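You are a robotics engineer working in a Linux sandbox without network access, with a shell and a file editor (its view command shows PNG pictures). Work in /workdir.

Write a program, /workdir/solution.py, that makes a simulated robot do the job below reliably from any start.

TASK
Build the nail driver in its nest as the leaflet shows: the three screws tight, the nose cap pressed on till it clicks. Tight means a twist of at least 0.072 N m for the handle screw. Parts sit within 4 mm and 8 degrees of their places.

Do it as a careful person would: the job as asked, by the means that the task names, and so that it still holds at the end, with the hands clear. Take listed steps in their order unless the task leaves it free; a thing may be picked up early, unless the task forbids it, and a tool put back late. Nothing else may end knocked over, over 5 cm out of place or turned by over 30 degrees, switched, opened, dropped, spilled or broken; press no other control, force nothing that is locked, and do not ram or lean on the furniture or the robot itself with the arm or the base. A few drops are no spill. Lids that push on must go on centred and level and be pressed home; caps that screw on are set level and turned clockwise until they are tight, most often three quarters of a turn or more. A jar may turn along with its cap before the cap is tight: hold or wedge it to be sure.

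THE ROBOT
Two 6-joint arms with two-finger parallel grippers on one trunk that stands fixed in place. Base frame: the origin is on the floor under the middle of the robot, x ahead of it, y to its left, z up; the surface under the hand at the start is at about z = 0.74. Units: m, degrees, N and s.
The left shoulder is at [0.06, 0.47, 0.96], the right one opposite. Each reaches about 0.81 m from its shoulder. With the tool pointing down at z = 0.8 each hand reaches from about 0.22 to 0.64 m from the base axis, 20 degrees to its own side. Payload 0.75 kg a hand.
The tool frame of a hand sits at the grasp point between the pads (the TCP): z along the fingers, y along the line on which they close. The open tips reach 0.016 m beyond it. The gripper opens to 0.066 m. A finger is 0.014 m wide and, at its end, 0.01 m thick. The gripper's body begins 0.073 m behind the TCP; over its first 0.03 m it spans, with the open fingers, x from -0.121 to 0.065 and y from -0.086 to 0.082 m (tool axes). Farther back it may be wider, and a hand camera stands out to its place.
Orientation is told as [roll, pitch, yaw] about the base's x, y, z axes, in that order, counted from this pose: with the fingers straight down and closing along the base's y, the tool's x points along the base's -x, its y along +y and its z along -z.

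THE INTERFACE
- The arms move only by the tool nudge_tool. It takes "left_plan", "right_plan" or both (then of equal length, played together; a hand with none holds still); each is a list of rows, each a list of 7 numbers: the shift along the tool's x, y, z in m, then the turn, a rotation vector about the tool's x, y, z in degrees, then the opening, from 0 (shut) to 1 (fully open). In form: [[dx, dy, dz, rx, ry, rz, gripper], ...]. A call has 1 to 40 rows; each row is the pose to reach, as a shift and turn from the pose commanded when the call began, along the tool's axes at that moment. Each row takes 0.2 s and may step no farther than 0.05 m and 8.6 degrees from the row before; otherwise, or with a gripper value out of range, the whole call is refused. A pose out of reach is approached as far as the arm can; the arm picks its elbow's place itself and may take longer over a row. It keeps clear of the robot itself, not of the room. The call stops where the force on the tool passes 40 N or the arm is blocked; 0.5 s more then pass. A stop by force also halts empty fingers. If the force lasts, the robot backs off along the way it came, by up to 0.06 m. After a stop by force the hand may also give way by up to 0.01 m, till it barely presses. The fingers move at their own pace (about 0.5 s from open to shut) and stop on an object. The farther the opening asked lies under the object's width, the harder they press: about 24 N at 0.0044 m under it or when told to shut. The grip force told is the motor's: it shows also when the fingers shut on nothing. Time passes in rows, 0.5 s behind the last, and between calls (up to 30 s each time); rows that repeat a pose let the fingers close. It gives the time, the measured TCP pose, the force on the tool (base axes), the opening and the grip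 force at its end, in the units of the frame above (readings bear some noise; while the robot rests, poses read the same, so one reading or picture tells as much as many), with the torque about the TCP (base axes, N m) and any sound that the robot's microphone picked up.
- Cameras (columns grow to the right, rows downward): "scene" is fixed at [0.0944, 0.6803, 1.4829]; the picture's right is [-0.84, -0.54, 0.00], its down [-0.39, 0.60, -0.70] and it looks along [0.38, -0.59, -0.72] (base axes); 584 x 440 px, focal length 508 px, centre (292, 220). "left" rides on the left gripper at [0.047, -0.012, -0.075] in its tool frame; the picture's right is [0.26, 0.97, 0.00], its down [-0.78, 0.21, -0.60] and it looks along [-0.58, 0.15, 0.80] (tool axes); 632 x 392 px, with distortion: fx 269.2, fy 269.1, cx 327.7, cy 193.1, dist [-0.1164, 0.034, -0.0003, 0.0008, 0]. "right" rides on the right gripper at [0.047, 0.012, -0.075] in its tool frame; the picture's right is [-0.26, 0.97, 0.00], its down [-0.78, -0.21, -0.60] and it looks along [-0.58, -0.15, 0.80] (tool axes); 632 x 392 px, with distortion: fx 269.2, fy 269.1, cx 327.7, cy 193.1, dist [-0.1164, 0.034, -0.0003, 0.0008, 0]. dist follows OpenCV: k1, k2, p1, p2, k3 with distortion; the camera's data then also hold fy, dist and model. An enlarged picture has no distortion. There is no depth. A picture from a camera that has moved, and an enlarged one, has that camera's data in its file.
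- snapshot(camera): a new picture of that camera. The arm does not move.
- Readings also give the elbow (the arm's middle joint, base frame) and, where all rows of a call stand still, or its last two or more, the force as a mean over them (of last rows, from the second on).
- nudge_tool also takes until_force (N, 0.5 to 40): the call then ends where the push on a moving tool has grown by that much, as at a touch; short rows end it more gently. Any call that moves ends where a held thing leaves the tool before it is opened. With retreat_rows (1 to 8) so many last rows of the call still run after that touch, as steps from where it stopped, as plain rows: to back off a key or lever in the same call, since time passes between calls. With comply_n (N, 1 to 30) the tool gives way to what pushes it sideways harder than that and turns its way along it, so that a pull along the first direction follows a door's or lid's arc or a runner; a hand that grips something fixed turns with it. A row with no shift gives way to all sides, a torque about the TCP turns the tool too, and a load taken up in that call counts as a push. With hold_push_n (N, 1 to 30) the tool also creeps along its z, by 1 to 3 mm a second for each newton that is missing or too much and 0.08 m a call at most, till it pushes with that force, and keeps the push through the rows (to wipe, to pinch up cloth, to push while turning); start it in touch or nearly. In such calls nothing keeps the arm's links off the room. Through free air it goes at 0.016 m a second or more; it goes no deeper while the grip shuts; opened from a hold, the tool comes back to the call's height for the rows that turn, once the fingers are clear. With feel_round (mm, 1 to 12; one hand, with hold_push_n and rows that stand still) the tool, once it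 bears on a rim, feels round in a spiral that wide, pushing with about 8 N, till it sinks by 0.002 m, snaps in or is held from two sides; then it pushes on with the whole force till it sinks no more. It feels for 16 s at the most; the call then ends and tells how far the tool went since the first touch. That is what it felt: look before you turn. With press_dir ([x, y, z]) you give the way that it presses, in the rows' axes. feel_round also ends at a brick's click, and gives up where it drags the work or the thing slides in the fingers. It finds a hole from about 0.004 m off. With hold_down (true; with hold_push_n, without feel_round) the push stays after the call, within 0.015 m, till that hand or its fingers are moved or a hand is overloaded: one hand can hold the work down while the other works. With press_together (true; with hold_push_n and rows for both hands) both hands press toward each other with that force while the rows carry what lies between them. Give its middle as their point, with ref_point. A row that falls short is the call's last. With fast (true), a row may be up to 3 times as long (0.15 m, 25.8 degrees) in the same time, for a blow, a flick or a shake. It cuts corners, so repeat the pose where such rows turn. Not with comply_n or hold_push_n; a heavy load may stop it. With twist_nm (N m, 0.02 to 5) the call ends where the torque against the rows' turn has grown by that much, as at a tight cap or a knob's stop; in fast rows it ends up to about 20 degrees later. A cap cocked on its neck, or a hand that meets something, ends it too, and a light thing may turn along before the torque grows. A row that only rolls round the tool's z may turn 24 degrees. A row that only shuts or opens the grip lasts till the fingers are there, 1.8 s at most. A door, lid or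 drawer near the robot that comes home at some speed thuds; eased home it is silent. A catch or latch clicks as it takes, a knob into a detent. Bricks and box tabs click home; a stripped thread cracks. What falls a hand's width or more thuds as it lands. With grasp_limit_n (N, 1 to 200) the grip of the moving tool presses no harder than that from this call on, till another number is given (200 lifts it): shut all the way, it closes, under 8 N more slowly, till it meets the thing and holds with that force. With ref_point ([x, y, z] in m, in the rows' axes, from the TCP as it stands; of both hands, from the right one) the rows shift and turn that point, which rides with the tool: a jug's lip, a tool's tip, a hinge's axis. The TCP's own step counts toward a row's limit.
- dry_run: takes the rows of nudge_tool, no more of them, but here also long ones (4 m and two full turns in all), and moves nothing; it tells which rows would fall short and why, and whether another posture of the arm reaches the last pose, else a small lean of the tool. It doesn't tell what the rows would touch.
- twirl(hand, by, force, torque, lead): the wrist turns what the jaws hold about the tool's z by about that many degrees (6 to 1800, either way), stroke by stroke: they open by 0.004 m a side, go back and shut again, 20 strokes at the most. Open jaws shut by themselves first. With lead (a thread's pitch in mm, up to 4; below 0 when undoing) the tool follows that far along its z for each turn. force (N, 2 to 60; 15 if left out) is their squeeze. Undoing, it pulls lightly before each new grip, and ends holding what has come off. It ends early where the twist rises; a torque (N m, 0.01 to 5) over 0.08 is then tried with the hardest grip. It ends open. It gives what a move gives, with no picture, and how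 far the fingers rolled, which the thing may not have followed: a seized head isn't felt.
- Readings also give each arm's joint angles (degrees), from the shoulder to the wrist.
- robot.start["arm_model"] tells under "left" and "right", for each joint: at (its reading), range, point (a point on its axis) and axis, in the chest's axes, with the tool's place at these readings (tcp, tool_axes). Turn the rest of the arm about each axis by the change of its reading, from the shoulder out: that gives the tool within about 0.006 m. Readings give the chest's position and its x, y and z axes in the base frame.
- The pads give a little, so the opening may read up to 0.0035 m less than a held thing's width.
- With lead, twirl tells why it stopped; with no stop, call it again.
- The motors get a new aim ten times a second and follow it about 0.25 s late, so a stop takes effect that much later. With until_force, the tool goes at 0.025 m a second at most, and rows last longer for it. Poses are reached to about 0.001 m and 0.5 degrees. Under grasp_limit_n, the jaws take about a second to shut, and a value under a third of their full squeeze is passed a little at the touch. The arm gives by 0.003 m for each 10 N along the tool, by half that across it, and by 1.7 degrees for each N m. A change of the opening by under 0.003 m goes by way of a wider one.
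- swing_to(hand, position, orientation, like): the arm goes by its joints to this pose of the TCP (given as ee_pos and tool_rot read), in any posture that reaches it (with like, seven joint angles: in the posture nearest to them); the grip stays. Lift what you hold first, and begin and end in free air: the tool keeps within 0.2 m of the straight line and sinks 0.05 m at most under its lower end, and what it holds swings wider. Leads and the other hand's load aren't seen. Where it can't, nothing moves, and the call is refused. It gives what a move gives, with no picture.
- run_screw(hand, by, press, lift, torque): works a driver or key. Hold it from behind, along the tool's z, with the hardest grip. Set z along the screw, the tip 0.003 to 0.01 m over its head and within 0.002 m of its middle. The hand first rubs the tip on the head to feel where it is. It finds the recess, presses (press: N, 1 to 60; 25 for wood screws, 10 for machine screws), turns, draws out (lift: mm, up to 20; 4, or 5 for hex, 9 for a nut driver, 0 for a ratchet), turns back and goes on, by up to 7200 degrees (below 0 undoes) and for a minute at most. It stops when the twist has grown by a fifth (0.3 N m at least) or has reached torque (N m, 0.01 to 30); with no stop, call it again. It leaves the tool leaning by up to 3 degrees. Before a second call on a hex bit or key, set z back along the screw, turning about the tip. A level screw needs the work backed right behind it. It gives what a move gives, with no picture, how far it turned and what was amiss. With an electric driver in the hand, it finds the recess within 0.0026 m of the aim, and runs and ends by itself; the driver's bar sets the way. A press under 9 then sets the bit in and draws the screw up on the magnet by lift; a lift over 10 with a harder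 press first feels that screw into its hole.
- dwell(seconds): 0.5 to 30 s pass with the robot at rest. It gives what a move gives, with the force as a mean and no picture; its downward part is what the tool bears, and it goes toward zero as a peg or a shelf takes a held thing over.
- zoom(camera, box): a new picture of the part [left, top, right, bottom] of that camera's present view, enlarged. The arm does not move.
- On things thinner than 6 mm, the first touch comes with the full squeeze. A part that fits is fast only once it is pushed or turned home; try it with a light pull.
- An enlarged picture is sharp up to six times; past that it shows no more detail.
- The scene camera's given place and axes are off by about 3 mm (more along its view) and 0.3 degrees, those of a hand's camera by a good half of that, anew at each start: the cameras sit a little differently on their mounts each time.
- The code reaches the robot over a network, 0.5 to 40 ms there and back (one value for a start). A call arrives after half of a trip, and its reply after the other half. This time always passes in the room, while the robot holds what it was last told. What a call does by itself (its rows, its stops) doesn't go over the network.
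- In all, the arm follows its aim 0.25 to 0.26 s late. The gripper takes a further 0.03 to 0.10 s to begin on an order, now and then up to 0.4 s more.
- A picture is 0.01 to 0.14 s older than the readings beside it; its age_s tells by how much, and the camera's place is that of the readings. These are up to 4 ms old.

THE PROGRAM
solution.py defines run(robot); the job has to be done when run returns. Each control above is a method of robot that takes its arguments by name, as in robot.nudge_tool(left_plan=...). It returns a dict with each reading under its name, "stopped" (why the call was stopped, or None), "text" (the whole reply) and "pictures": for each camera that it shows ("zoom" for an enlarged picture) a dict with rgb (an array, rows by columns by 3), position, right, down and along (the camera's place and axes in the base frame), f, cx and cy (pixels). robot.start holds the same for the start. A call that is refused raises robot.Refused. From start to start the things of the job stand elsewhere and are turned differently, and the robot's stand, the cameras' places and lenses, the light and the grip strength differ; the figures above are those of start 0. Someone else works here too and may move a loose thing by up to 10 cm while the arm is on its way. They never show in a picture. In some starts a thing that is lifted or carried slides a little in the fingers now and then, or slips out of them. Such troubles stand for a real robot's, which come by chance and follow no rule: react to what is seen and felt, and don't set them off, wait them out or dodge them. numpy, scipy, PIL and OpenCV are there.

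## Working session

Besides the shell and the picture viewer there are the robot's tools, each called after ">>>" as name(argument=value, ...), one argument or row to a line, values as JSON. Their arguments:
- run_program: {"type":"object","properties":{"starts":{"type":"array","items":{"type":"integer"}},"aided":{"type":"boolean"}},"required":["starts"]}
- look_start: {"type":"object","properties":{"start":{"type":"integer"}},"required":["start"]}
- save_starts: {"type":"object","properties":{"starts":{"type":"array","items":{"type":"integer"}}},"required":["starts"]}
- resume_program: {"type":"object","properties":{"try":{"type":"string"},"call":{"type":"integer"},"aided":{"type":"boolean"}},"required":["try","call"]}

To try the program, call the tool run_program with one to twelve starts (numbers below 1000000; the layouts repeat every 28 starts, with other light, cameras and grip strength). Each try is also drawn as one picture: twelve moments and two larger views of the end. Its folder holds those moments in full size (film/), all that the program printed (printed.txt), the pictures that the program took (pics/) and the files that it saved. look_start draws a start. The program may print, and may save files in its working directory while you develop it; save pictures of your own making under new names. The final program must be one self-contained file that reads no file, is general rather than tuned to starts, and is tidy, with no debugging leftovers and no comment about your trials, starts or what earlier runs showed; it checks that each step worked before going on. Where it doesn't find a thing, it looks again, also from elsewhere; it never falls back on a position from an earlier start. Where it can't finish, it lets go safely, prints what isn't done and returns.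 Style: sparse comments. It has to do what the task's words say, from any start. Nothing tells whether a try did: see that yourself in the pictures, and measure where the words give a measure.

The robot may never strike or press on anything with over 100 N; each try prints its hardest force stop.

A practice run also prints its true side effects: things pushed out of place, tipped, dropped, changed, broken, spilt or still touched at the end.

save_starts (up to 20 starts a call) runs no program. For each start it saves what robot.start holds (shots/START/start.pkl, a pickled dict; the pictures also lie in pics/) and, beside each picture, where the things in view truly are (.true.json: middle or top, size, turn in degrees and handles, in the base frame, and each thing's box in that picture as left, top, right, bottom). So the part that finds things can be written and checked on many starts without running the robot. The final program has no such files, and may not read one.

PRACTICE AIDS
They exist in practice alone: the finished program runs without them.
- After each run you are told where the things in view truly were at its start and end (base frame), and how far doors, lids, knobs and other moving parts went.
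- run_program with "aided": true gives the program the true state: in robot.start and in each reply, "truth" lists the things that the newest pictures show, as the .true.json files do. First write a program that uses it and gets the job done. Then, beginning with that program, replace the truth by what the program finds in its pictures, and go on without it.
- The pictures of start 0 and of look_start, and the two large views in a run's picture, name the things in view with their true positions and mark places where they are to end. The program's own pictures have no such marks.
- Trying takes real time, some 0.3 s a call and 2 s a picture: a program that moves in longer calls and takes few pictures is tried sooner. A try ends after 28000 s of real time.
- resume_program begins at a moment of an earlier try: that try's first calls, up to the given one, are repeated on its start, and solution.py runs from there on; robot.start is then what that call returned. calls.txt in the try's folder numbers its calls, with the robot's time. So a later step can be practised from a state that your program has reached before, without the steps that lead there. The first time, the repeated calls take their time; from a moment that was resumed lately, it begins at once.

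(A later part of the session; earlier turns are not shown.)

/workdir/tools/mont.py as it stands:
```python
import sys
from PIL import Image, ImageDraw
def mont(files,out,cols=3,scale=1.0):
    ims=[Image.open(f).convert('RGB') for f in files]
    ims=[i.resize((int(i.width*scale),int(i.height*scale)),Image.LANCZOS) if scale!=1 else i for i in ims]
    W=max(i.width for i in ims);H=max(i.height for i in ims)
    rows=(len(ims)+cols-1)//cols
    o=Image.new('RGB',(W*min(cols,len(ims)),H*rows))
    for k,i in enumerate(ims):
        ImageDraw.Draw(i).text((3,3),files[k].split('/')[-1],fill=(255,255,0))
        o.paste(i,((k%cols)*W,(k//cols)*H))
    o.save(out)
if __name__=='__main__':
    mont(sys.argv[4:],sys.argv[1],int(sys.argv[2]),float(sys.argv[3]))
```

```bash
cd /workdir && cat src/g_survey.py; sed -n 61,155p src/c_view.py
```

```text
# ---------------------------------------------------------------- finding things

CELL = 0.002
GRID = np.moveaxis(np.mgrid[0.16:0.86:CELL, -0.58:0.52:CELL], 0, -1)


def placed(shape, xy, z, attitude=np.eye(4)):
    """The pose that stands a shape, in this attitude, on level z with its middle over xy."""
    low = apply(attitude, shape.corners)[:, 2].min()
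    return frame(p=np.r_[xy - apply(attitude, shape.middle)[:2], z - low]) @ attitude


def joined(*members):
    """One shape from (shape, pose) pairs."""
    return Shape([Solid(apply(T, s.corners) / MM, s.look)
                  for shape, T in members for s in shape.solids])


class Survey:
    """Pictures taken from high up, laid over one another."""

    def __init__(self, bench, shots):
        self.bench = bench
        self.views = [bench.recall(shot) for shot in shots]
        self.masks = [view.clear() for view in self.views]

    def mosaic(self, z, images):
        """The mean of one image for each view, as they lie on the level z."""
        total, count = 0, 0.5
        for view, mask, image in zip(self.views, self.masks, images):
            back = inv(view.pose)
            plane = np.c_[back[:3, 1] * CELL, back[:3, 0] * CELL, apply(back, [*GRID[0, 0], z])]
            H = np.vstack([view.f * plane[:2] + np.outer(view.centre, plane[2]), plane[2]])
            laid = cv2.warpPerspective(cv2.blur(np.dstack([image * mask, mask]), (2, 2)), H, GRID.shape[1::-1],
                                       flags=cv2.WARP_INVERSE_MAP + cv2.INTER_LINEAR)
            laid *= (GRID @ back[2, :2] + back[2, 2] * z + back[2, 3] > 0)[..., None]
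            total, count = total + laid[..., 0], count + laid[..., 1]
        return total / count

    def tinted(self, look, enough):
        """For each view, how much more than the table it shows a colour."""
        images = []
        for view, mask in zip(self.views, self.masks):
            tint = np.log(view.soft) @ np.float32(look[:3])
            uv = np.int32(view.project(level(GRID[60:-70:4, ::4].reshape(-1, 2), TABLE)))
            u, v = uv[((uv >= 0) & (uv < view.size)).all(axis=1)].T
            table = (mask * (1 - self.plate(view)))[v, u] > 0
            tint -= np.median(tint[v, u][table]) if table.sum() > 10 else np.inf
            images.append(np.float32(np.clip(tint / enough, -0.3, 1)))
        return images

    def plate(self, view):
        nest = self.bench.nest.pose
        return view.covered([] if nest is None else [(NEST.solids[0], inv(view.pose) @ nest)])

    def specks(self):
        """For each view, where something small is greyer than the wood round it, or unlike the nest's plate."""
        images, band = [], np.ones((11, 11))
        for view, grey in zip(self.views, self.tinted(GREY, 0.35)):
            wide = 2 * int(0.011 * view.f / (view.pose[2, 3] - TABLE)) + 1
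            odd = np.log(view.soft / (cv2.medianBlur(view.rgb, wide) + np.float32(10)))
            on_wood = np.minimum(odd @ np.float32(GREY[:3]) / 0.35, grey) * (1 - cv2.dilate(self.plate(view), band))
            images.append(np.clip(on_wood + 2 * norm(odd, axis=2) * cv2.erode(self.plate(view), band) - 0.15, 0, 1))
        return images

    def spots(self, images, heights, size, count):
        """The places where a patch about `size` mm wide, at these heights over the table, stands out most."""
        mosaic, sigma = np.mean([self.mosaic(TABLE + h * MM, images) for h in heights], axis=0), size * MM / CELL / 3
        n = 2 * int(size) + 9
        mosaic -= np.maximum(*[cv2.morphologyEx(mosaic, cv2.MORPH_OPEN, np.ones(line)) for line in ((1, n), (n, 1))])
        merit = cv2.GaussianBlur(mosaic, (0, 0), sigma) - 0.9 * cv2.GaussianBlur(mosaic, (0, 0), 2.5 * sigma)
        peaks = (merit > 0.01) & (merit == cv2.dilate(merit, np.ones((2 * int(sigma) + 5,) * 2))) & self.bench.on_table(GRID)
        order = np.argsort(-merit[peaks])[:count]
        self.merits = merit[peaks][order]
        return GRID[peaks][order]

    def best_views(self, shape, pose, count):
        """The views that show most of the shape, the nearer ones first."""
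        seen = np.array([v.sees(shape, pose) for v in self.views])
        far = np.array([norm(v.pose[:3, 3] - apply(pose, shape.middle)) for v in self.views])
        return [k for k in np.argsort(far - seen)[:count] if seen[k] > 0.3]

    def examine(self, shape, poses, reach, doubt=(1, 0.2)):
        """Tries the poses in the views that show them best; gives how well the shape shows, and where."""
        views, best = [self.views[k] for k in self.best_views(shape, poses[0], 4)], (0, None)
        for lead in views[:2]:
            pixels = reach * MM * lead.f / norm(lead.pose[:3, 3] - apply(poses[0], shape.middle))
            pose, start = lead.search(shape, poses, pixels)
            seen = lead.fit(shape, pose, loose(shape, pose, reach, 8), max(5, pixels / 8), start)[0]
            pose, shares, places = rested(shape, pose, seen), [], []
            for view in views:
                cov = loose(shape, pose, 2, 2) + unsure(view, pose, *doubt)
                seen, _, share = view.track(shape, [pose], cov, 4 * doubt[0])
                shares.append(share * min(1, 2 * view.sees(shape, pose)))
                places.append(untwist(inv(pose) @ seen))
            score = sum(sorted(shares)[-3:]) / max(2.5, len(shares[:3]))
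            if score > best[0]:
                best = score, rested(shape, pose, pose @ twist(np.average(places, 0, np.array(shares) ** 4 + 1e-9)))
            if score > 0.8:
                break
        return best

    def best(self, shape, groups, reach, **options):
        """How well the shape shows at best among these groups of poses, and where."""
        found = 0, None
        for poses in groups:
            found = max(found, self.examine(shape, poses, reach, **options), key=lambda f: f[0])
            if found[0] > 0.8:
                break
        return found

    def pose_of(self, shape, groups, reach, enough=0.6, **options):
        score, pose = self.best(shape, groups, reach, **options)
        log('pose_of', '%.2f' % score)
        return pose if score > enough else None

    def scan(self, part, point, reach):
        """The poses within `reach` mm of a point in which a part's outline shows best in all views together."""
        terrain, found = self.bench.terrain(part), []
        steps = np.arange(-reach, reach + 1, 1.25) * MM
        shifts = np.dstack([*np.meshgrid(steps, steps), np.zeros((len(steps),) * 2)])
        floors = terrain.at(terrain.exact, point + shifts)
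        levels, counts = np.unique(floors.round(4), return_counts=True)
        slopes = []
        for view, mask in zip(self.views, self.masks):
            blur = 0.45 * MM * view.f / norm(view.pose[:3, 3] - point)
            smooth = cv2.GaussianBlur(np.log(view.soft), (0, 0), blur)
            slopes.append([cv2.Sobel(smooth, -1, *d, ksize=1, scale=-blur) * mask[..., None] for d in ((1, 0), (0, 1))])
        for ground, (attitude, angles) in itertools.product(levels[counts > 0.12 * floors.size], part.rests):
            tried = []
            for pose in turned(part.shape, placed(part.shape, point[:2], ground, attitude), angles):
                score, points = 0, 30
                for view, slope in zip(self.views, slopes):
                    P, _, normals, looks = view.edges(part.shape, inv(view.pose) @ pose, 9)
                    if len(P):
                        uv = np.float32(view.project(apply(pose, P)[:, None] + shifts.reshape(-1, 3)))
                        fall = sum(cv2.remap(s, uv, None, cv2.INTER_LINEAR) * n[:, None, None] for s, n in zip(slope, normals.T))
                        fall = np.moveaxis(fall.reshape(-1, *shifts.shape), -1, 1)
                        score, points = score + cv2.dilate(agreement(fall, looks).sum(axis=0), np.ones((2, 2))), points + len(P)
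                score = score / points * (abs(cv2.erode(floors, np.ones((5, 5))) - ground) < MM)
                tried.append((score.max(), frame(p=shifts.reshape(-1, 3)[score.argmax()]) @ pose))
            found += sorted(tried, key=lambda f: -f[0])[:3]
        found.sort(key=lambda f: -f[0])
        self.merits = [f[0] for f in found]
        return [pose for merit, pose in found if merit > 0.6 * found[0][0]]

    def table_edge(self):
        floor = np.median(self.mosaic(TABLE, self.tinted(GREY, 0.4)), axis=1) > 0.4
        return GRID[np.argmin(floor), 0, 0]

    def find_nest(self):
        spots = self.spots(self.tinted(GREY, 0.5), [6], 170, 5)
        poses = (placed(NEST, xy, TABLE + 0.005, turn(Z, -90)) for xy in spots)
        pose = self.pose_of(NEST, (turned(NEST, T, range(-12, 13, 6)) for T in poses), 80, 0.7, doubt=(10, 3))
        return None if pose is None else flat(*pose[:2, 3], TABLE + PLATE, heading(pose))

    def find_leaflet(self):
        white = (self.mosaic(TABLE, self.tinted(GREY, 0.5)) > 0.5) & (GRID[..., 0] > self.bench.nest.middle[0] + 0.1)
        _, labels, stats, _ = cv2.connectedComponentsWithStats(cv2.morphologyEx(np.uint8(white), cv2.MORPH_OPEN, np.ones((3, 3))))
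        groups = []
        for label in 1 + np.argsort(-stats[1:, cv2.CC_STAT_AREA])[:2]:
            points = GRID[labels == label]
            y = np.mean(np.percentile(points[:, 1], (3, 97)))
            x = points[abs(points[:, 1] - y) < 0.03, 0].min(initial=1)
            groups.append([flat(x, y, TABLE, a * DEG) for a in range(-24, 25, 3)])
        return self.pose_of(LEAFLET, groups, 90, 0.5)

    def find_driver(self):
        """The electric screwdriver, as it stands in its block."""
        shape = joined((self.bench.driver.shape, np.eye(4)), (RACK, np.eye(4)))
        spots = self.spots(self.tinted(GREEN, 0.6), [130, 170, 210], 42, 3)
        return self.pose_of(shape, ([flat(*xy, TABLE + 0.006, a * DEG) for a in range(0, 360, 8)] for xy in spots), 25, 0.5)

    def find_board(self):
        """The board, by the parts that still lie in their cradles."""
        parts = [p for p in self.bench.parts if p.cradle is not None and p.cradled]
        shape = joined((Shape(BOARD.solids[:1]), np.eye(4)), *[(p.shape, p.cradle) for p in parts])
        anchor = max(parts, key=lambda p: p.name == 'ram')
        spots = self.spots(self.tinted(anchor.look, 0.6), [17], 20, 8)
        back = frame(p=-anchor.cradle[:3, 3] * (1, 1, 0))
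        return self.pose_of(shape, ([flat(*xy, TABLE, a * DEG) @ back for a in range(0, 360, 8)] for xy in spots), 20, 0.45)

    def find_stand(self):
        spots = self.spots(self.tinted(WOOD, 0.4), [21], 60, 6)
        return self.pose_of(STAND, (turned(STAND, placed(STAND, xy, TABLE), range(0, 360, 8)) for xy in spots), 60, 0.6)

    def candidates(self, part, count):
        """Where a loose part may be, in any way that it can rest: groups of poses, the likeliest first."""
        terrain, groups = self.bench.terrain(part), []
        images = self.specks() if part.look in (METAL, CHROME) else self.tinted(part.look, 0.6)
        for attitude, angles in part.rests:
            *sides, height = np.ptp(apply(attitude, part.shape.corners), axis=0) / MM
            heights = [0.45 * height, 0.7 * height, height] if height > 25 else [0.7 * height]
            for xy, merit in zip(self.spots(images, heights, 0.8 * np.sqrt(np.prod(sides)), count), self.merits):
                ground = terrain.at(terrain.exact, xy)
                ground = ground if ground < TABLE + 0.009 else TABLE
                groups.append((merit, turned(part.shape, placed(part.shape, xy, ground, attitude), angles)))
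        groups.sort(key=lambda g: -g[0])
        self.merits = [g[0] for g in groups]
        return [poses for _, poses in groups]

    def find_part(self, part):
        return self.pose_of(part.shape, self.candidates(part, 5), 8 + 0.25 * np.ptp(part.shape.corners) / MM, 0.6)
    def strength(self, uv, normals, looks, offsets):
        """How well an edge shows at each offset along each normal."""
        at = uv[:, None] + offsets[..., None] * normals[:, None]
        inner, outer = self.sample(at - normals[:, None]), self.sample(at + normals[:, None])
        fall, light = np.log(inner / outer), (inner + outer).sum(axis=2)
        shown, plain = np.einsum('nkc,nc->nk', fall, looks[:, :3]), looks[:, 3:]
        shown = np.where((shown.max(axis=1, keepdims=True) < 0.09) & (plain > 0), plain * norm(fall, axis=2), shown)
        return shown * light / light.mean(axis=1, keepdims=True)

    def fit(self, shape, pose, cov, reach=8, start=None):
        """Fits the shape's edges, with `pose` and `cov` as the prior.

        Gives the pose, its covariance and the share of the edges that were found.
        """
        prior, weight = inv(self.pose) @ pose, inv(cov)
        T = prior if start is None else inv(self.pose) @ start
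        for wide in np.geomspace(reach, 2.5, 6):
            P, uv, normals, looks = self.edges(shape, T)
            if len(P) < 8:
                return pose, cov, 0.0
            offsets = np.arange(-np.ceil(wide) - 1, np.ceil(wide) + 1.1, 0.5)
            s = self.strength(uv, normals, looks, offsets)
            before, peak, after = s[:, :-2], s[:, 1:-1], s[:, 2:]
            merit = np.sqrt(np.maximum(peak, 0)) * (peak >= before) * (peak > after)
            pick = np.arange(len(P)), np.argmax(merit * np.exp(-(offsets[1:-1] / wide) ** 2), axis=1)
            bend = np.maximum(2 * peak[pick] - before[pick] - after[pick], 1e-6)
            found = offsets[1:-1][pick[1]] + np.clip(0.25 * (after[pick] - before[pick]) / bend, -.5, .5)
            trust = np.clip((merit[pick] ** 2 - 0.02) / 0.08, 0, 1)
            goal = uv + found[:, None] * normals
            for _ in range(4):
                seen = apply(T, P)
                miss = np.sum((goal - self.pixels(seen)) * normals, axis=1)
                slope = np.c_[normals, -np.sum(normals * seen[:, :2], axis=1) / seen[:, 2]] * self.f / seen[:, 2:]
                slope = slope @ T[:3, :3]
                J = np.c_[slope, np.cross(P, slope)]
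                w = trust / (1 + (miss / (0.3 * wide)) ** 2) ** 2 / max(2.0, len(P) / 60)
                info = weight + J.T @ (w[:, None] * J)
                T = T @ twist(np.linalg.solve(info, J.T @ (w * miss) - weight @ untwist(inv(prior) @ T)))
        return self.pose @ T, inv(info), float(np.mean(trust * (abs(miss) < 1.3)))

    def search(self, shape, poses, reach):
        """Slides each pose across the picture by up to `reach` pixels; gives the best one and where it slid to."""
        blur = max(1.0, reach / 14)
        n = int(reach / blur)
        corners = np.clip(self.project(np.vstack([apply(T, shape.corners) for T in poses])), 0, self.size)
        near = 1 - 0.1 * np.sum((np.mgrid[-n:n + 1, -n:n + 1] / max(n, 1)) ** 2, axis=0)
        low = np.int32(np.clip(corners.min(axis=0) - reach - 4, 0, self.size - 8 * blur))
        high = np.int32(np.clip(corners.max(axis=0) + reach + 4, low + 8 * blur, self.size))
        crop = self.soft[low[1]:high[1], low[0]:high[0]]
        small = cv2.GaussianBlur(np.log(cv2.resize(crop, None, fx=1 / blur, fy=1 / blur, interpolation=cv2.INTER_AREA)), (0, 0), 0.8)
        slopes = np.array([cv2.split(cv2.Sobel(small, -1, *d, ksize=1, scale=-0.5)) for d in ((1, 0), (0, 1))])
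        slopes = np.pad(slopes, [(0, 0)] * 2 + [(n + 1, n + 2)] * 2)
        windows = np.lib.stride_tricks.sliding_window_view(slopes, (2 * n + 1,) * 2, (2, 3))
        results, gap = [], max(2.5 * blur, np.ptp(corners, axis=0).max() / 50)
        for pose in poses:
            T = inv(self.pose) @ pose
            P, uv, normals, looks = self.edges(shape, T, gap)
            u, v = (np.int32((uv - low + 0.5) / blur) + 1).T
            fall = np.einsum('dcnvu,nd->ncvu', windows[:, :, v, u], np.float32(normals))
            score = agreement(fall, looks).sum(axis=0) * near
            v, u = np.unravel_index(np.argmax(score), score.shape)
            T[:2, 3] += np.array([u - n, v - n]) * blur * (apply(T, P)[:, 2].mean() if len(P) else 0) / self.f
            results.append((score.max() / (len(uv) + 10), pose, self.pose @ T))
        return max(results, key=lambda r: r[0])[1:]

    def sees(self, shape, pose):
        """The share of the shape's edges that are in sight."""
        T = inv(self.pose) @ pose
        if not self.free(apply(T, shape.corners), shape).any():
            return 0.0
        rows = shape.edges(T, np.ptp(shape.corners) / 20)
        return self.free(apply(T, rows[:, :3]), shape).sum() / max(len(rows), 1)

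    def track(self, shape, poses, cov, reach):
        """Finds the shape within `reach` mm of one of these poses."""
        T = inv(self.pose) @ poses[0]
        depths = apply(T, self.edges(shape, T, 12)[0])[:, 2]
        pixels = reach * MM * self.f / max(depths.mean() if len(depths) else 0.2, 0.05)
        found = [(guise, *self.search(guise, poses, pixels)) for guise in shape.guises]
        return max((self.fit(guise, pose, cov, max(5, pixels / 8), start) for guise, pose, start in found), key=lambda fit: fit[2])

    def covered(self, solids):
        """The pixels that (solid, pose before the camera) pairs cover."""
        mask = np.zeros(self.rgb.shape[:2], np.float32)
        for solid, T in solids:
            seen = apply(T, solid.corners)
            if seen[:, 2].max() > 0.02:
                seen[:, 2] = np.maximum(seen[:, 2], 0.01)
                cv2.fillConvexPoly(mask, cv2.convexHull(np.int32(self.pixels(seen))), 1)
        return mask

    def clear(self):
        """The pixels that show nothing known, bare surfaces aside."""
        known = [(solid, inv(back)) for shape, back, _, _ in self.blockers for solid in shape.solids[shape.surfaces:]]
        return 1 - cv2.dilate(self.covered(known), np.ones((7, 7)))
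```

```bash
cd /workdir && ls runs/042_start198/*.jpg | awk -F/ '{print $3}' | awk -F'[v_]' '$2+0>=158 && $2+0<=332' | tr '\n' ' ' | cut -c1-900; D=runs/042_start198; python3 tools/mont.py /tmp/q/m.png 3 0.7 $(ls $D/v0158* $D/v0218* $D/v0225* $D/v0264* $D/v0292* $D/v0322* | awk 'NR==1||NR==2||NR==3||NR==5||NR==8||NR==9||NR==11||NR==12||NR==13')
```

```text
v0158_030.jpg v0169_031.jpg v0174_032.jpg v0177_033.jpg v0180_034.jpg v0186_035.jpg v0186_036.jpg v0186_037.jpg v0203_038.jpg v0203_039.jpg v0203_040.jpg v0210_041.jpg v0210_042.jpg v0210_043.jpg v0218_044.jpg v0218_045.jpg v0218_046.jpg v0225_047.jpg v0225_048.jpg v0225_049.jpg v0227_050.jpg v0247_051.jpg v0247_052.jpg v0247_053.jpg v0264_054.jpg v0264_055.jpg v0264_056.jpg v0270_057.jpg v0270_058.jpg v0270_059.jpg v0277_060.jpg v0277_061.jpg v0277_062.jpg v0283_063.jpg v0283_064.jpg v0283_065.jpg v0289_066.jpg v0289_067.jpg v0289_068.jpg v0292_069.jpg v0300_070.jpg v0303_071.jpg v0304_072.jpg v0307_073.jpg v0308_074.jpg v0310_075.jpg v0311_076.jpg v0313_077.jpg v0314_078.jpg v0316_079.jpg v0317_080.jpg v0319_081.jpg v0322_082.jpg v0322_083.jpg v0326_084.jpg v0329_085.jpg v0332_086.jpg Traceback (most recent call last):
  File "/workdir/tools/mont.py", line 14, in <module>
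    mont(sys.argv[4:],sys.argv[1],int(sys.argv[2]),float(sys.argv[3]))
    ~~~~^^^^^^^^^^^^^^^^^^^^^^^^^^^^^^^^^^^^^^^^^^^^^^^^^^^^^^^^^^^^^^
  File "/workdir/tools/mont.py", line 4, in mont
    ims=[Image.open(f).convert('RGB') for f in files]
         ~~~~~~~~~~^^^
    raise UnidentifiedImageError(msg)
PIL.UnidentifiedImageError: cannot identify image file 'runs/042_start198/v0158_030.pkl'
```

View /tmp/q/m.png

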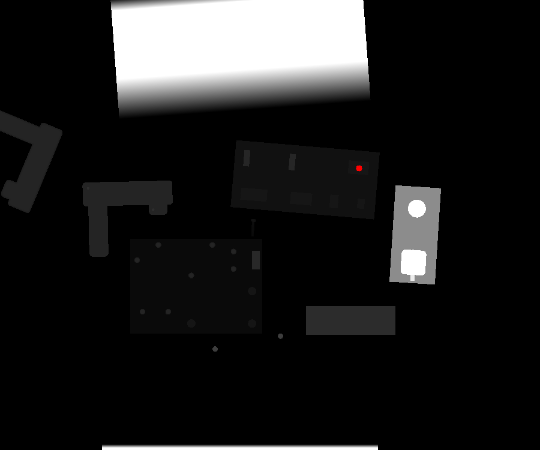

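```bash
cd /workdir/runs/042_start198 && python3 ../../tools/mont.py /tmp/q/m.png 3 0.7 v0158_030.jpg v0174_032.jpg v0186_035.jpg v0218_044.jpg v0264_054.jpg v0264_055.jpg v0292_069.jpg v0322_082.jpg v0326_084.jpg; sed -n '/^180 .*FIND/,/^292/p' log.txt | grep inspect | cut -c1-150
```

```text
186 1280s inspect tube [ 538.24 -205.1   755.  ] 3 0.39 (array([ 551.09, -220.37,  760.9 ]), array([0., 0., 1.]))
203 1353s inspect tube [ 460.  -122.   752.9] 6 0.48 (array([ 437.77, -115.74,  758.  ]), array([0., 0., 1.]))
210 1402s inspect tube [ 436.  -236.   752.9] 3 0.35 (array([ 442.05, -207.4 ,  752.9 ]), array([0., 0., 1.]))
218 1453s inspect tube [436. -68. 758.] 2 0.55 (array([435.44, -97.83, 758.  ]), array([0., 0., 1.]))
225 1498s inspect tube [438.  -8. 758.] 3 0.52 (array([437.6 , -27.17, 758.  ]), array([0., 0., 1.]))
247 1614s inspect tube [435.44 -97.83 755.  ] 3 0.48 (array([ 436.06, -115.37,  758.  ]), array([0., 0., 1.]))
264 1684s inspect tube [ 442.  -234.   760.9] 3 0.54 (array([ 448.3 , -192.79,  752.9 ]), array([0., 0., 1.]))
270 1728s inspect tube [ 448.  -122.   752.9] 4 0.52 (array([ 435.42, -118.14,  758.  ]), array([0., 0., 1.]))
277 1783s inspect tube [436. -60. 758.] 1 0.27 (array([443.29, -97.95, 752.9 ]), array([0., 0., 1.]))
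283 1813s inspect tube [ 332. -120.  758.] 2 0.25 (array([ 298.66, -114.99,  758.  ]), array([0., 0., 1.]))
289 1845s inspect tube [352.  10. 758.] 1 0.51 (array([361.17,  19.94, 758.  ]), array([0., 0., 1.]))
```

View /tmp/q/m.png

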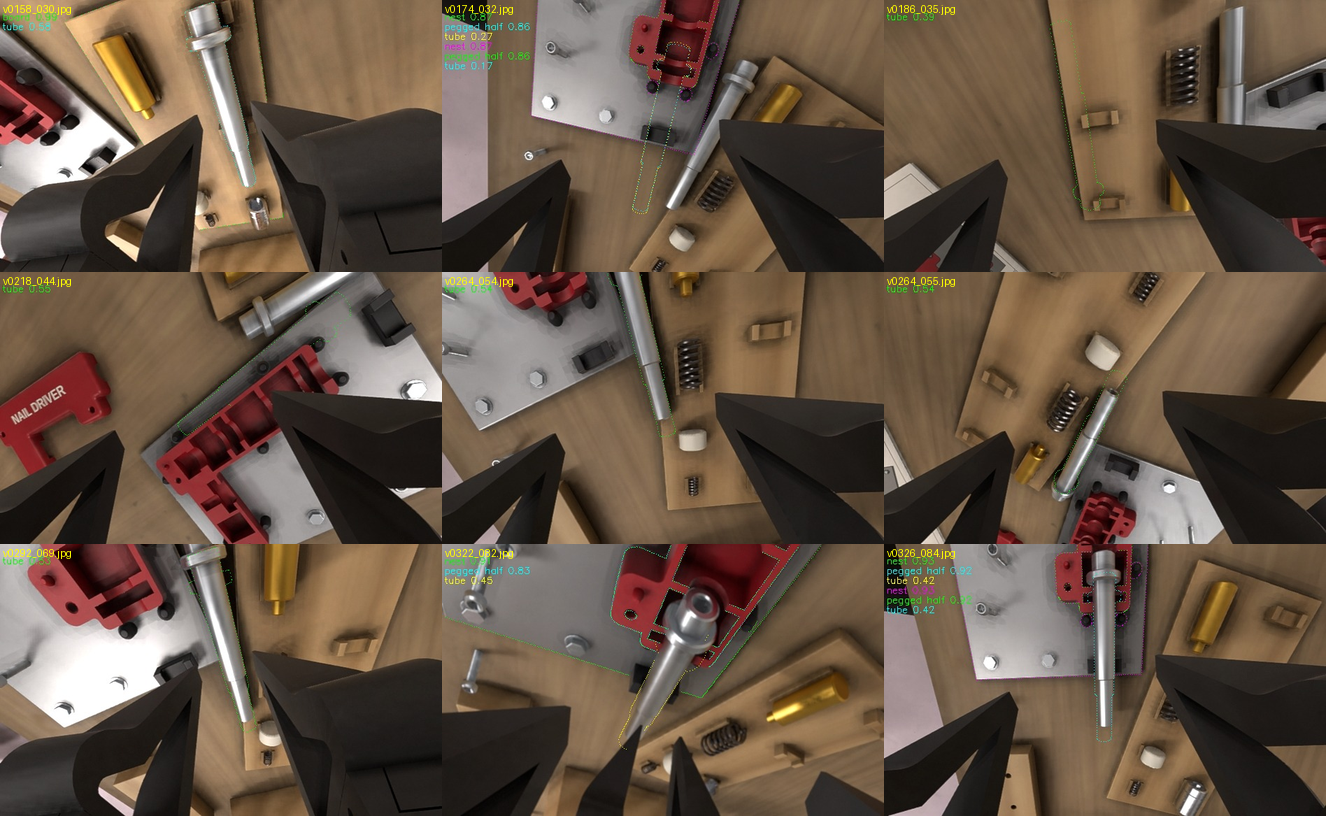

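```bash
cd /workdir; wc -l src/*.py; free -m
```

```text
    89 src/a_geom.py
   165 src/b_shape.py
   155 src/c_view.py
   259 src/d_arm.py
   171 src/e_parts.py
   306 src/f_bench.py
   204 src/g_survey.py
   144 src/h_search.py
    64 src/i_plan.py
   265 src/j_hands.py
    82 src/k_driver.py
    25 src/kin0.py
   279 src/m_job.py
  2208 total
               total        used        free      shared  buff/cache   available
Mem:            3987         387        3594          13         259        3599
Swap:              0           0           0
```

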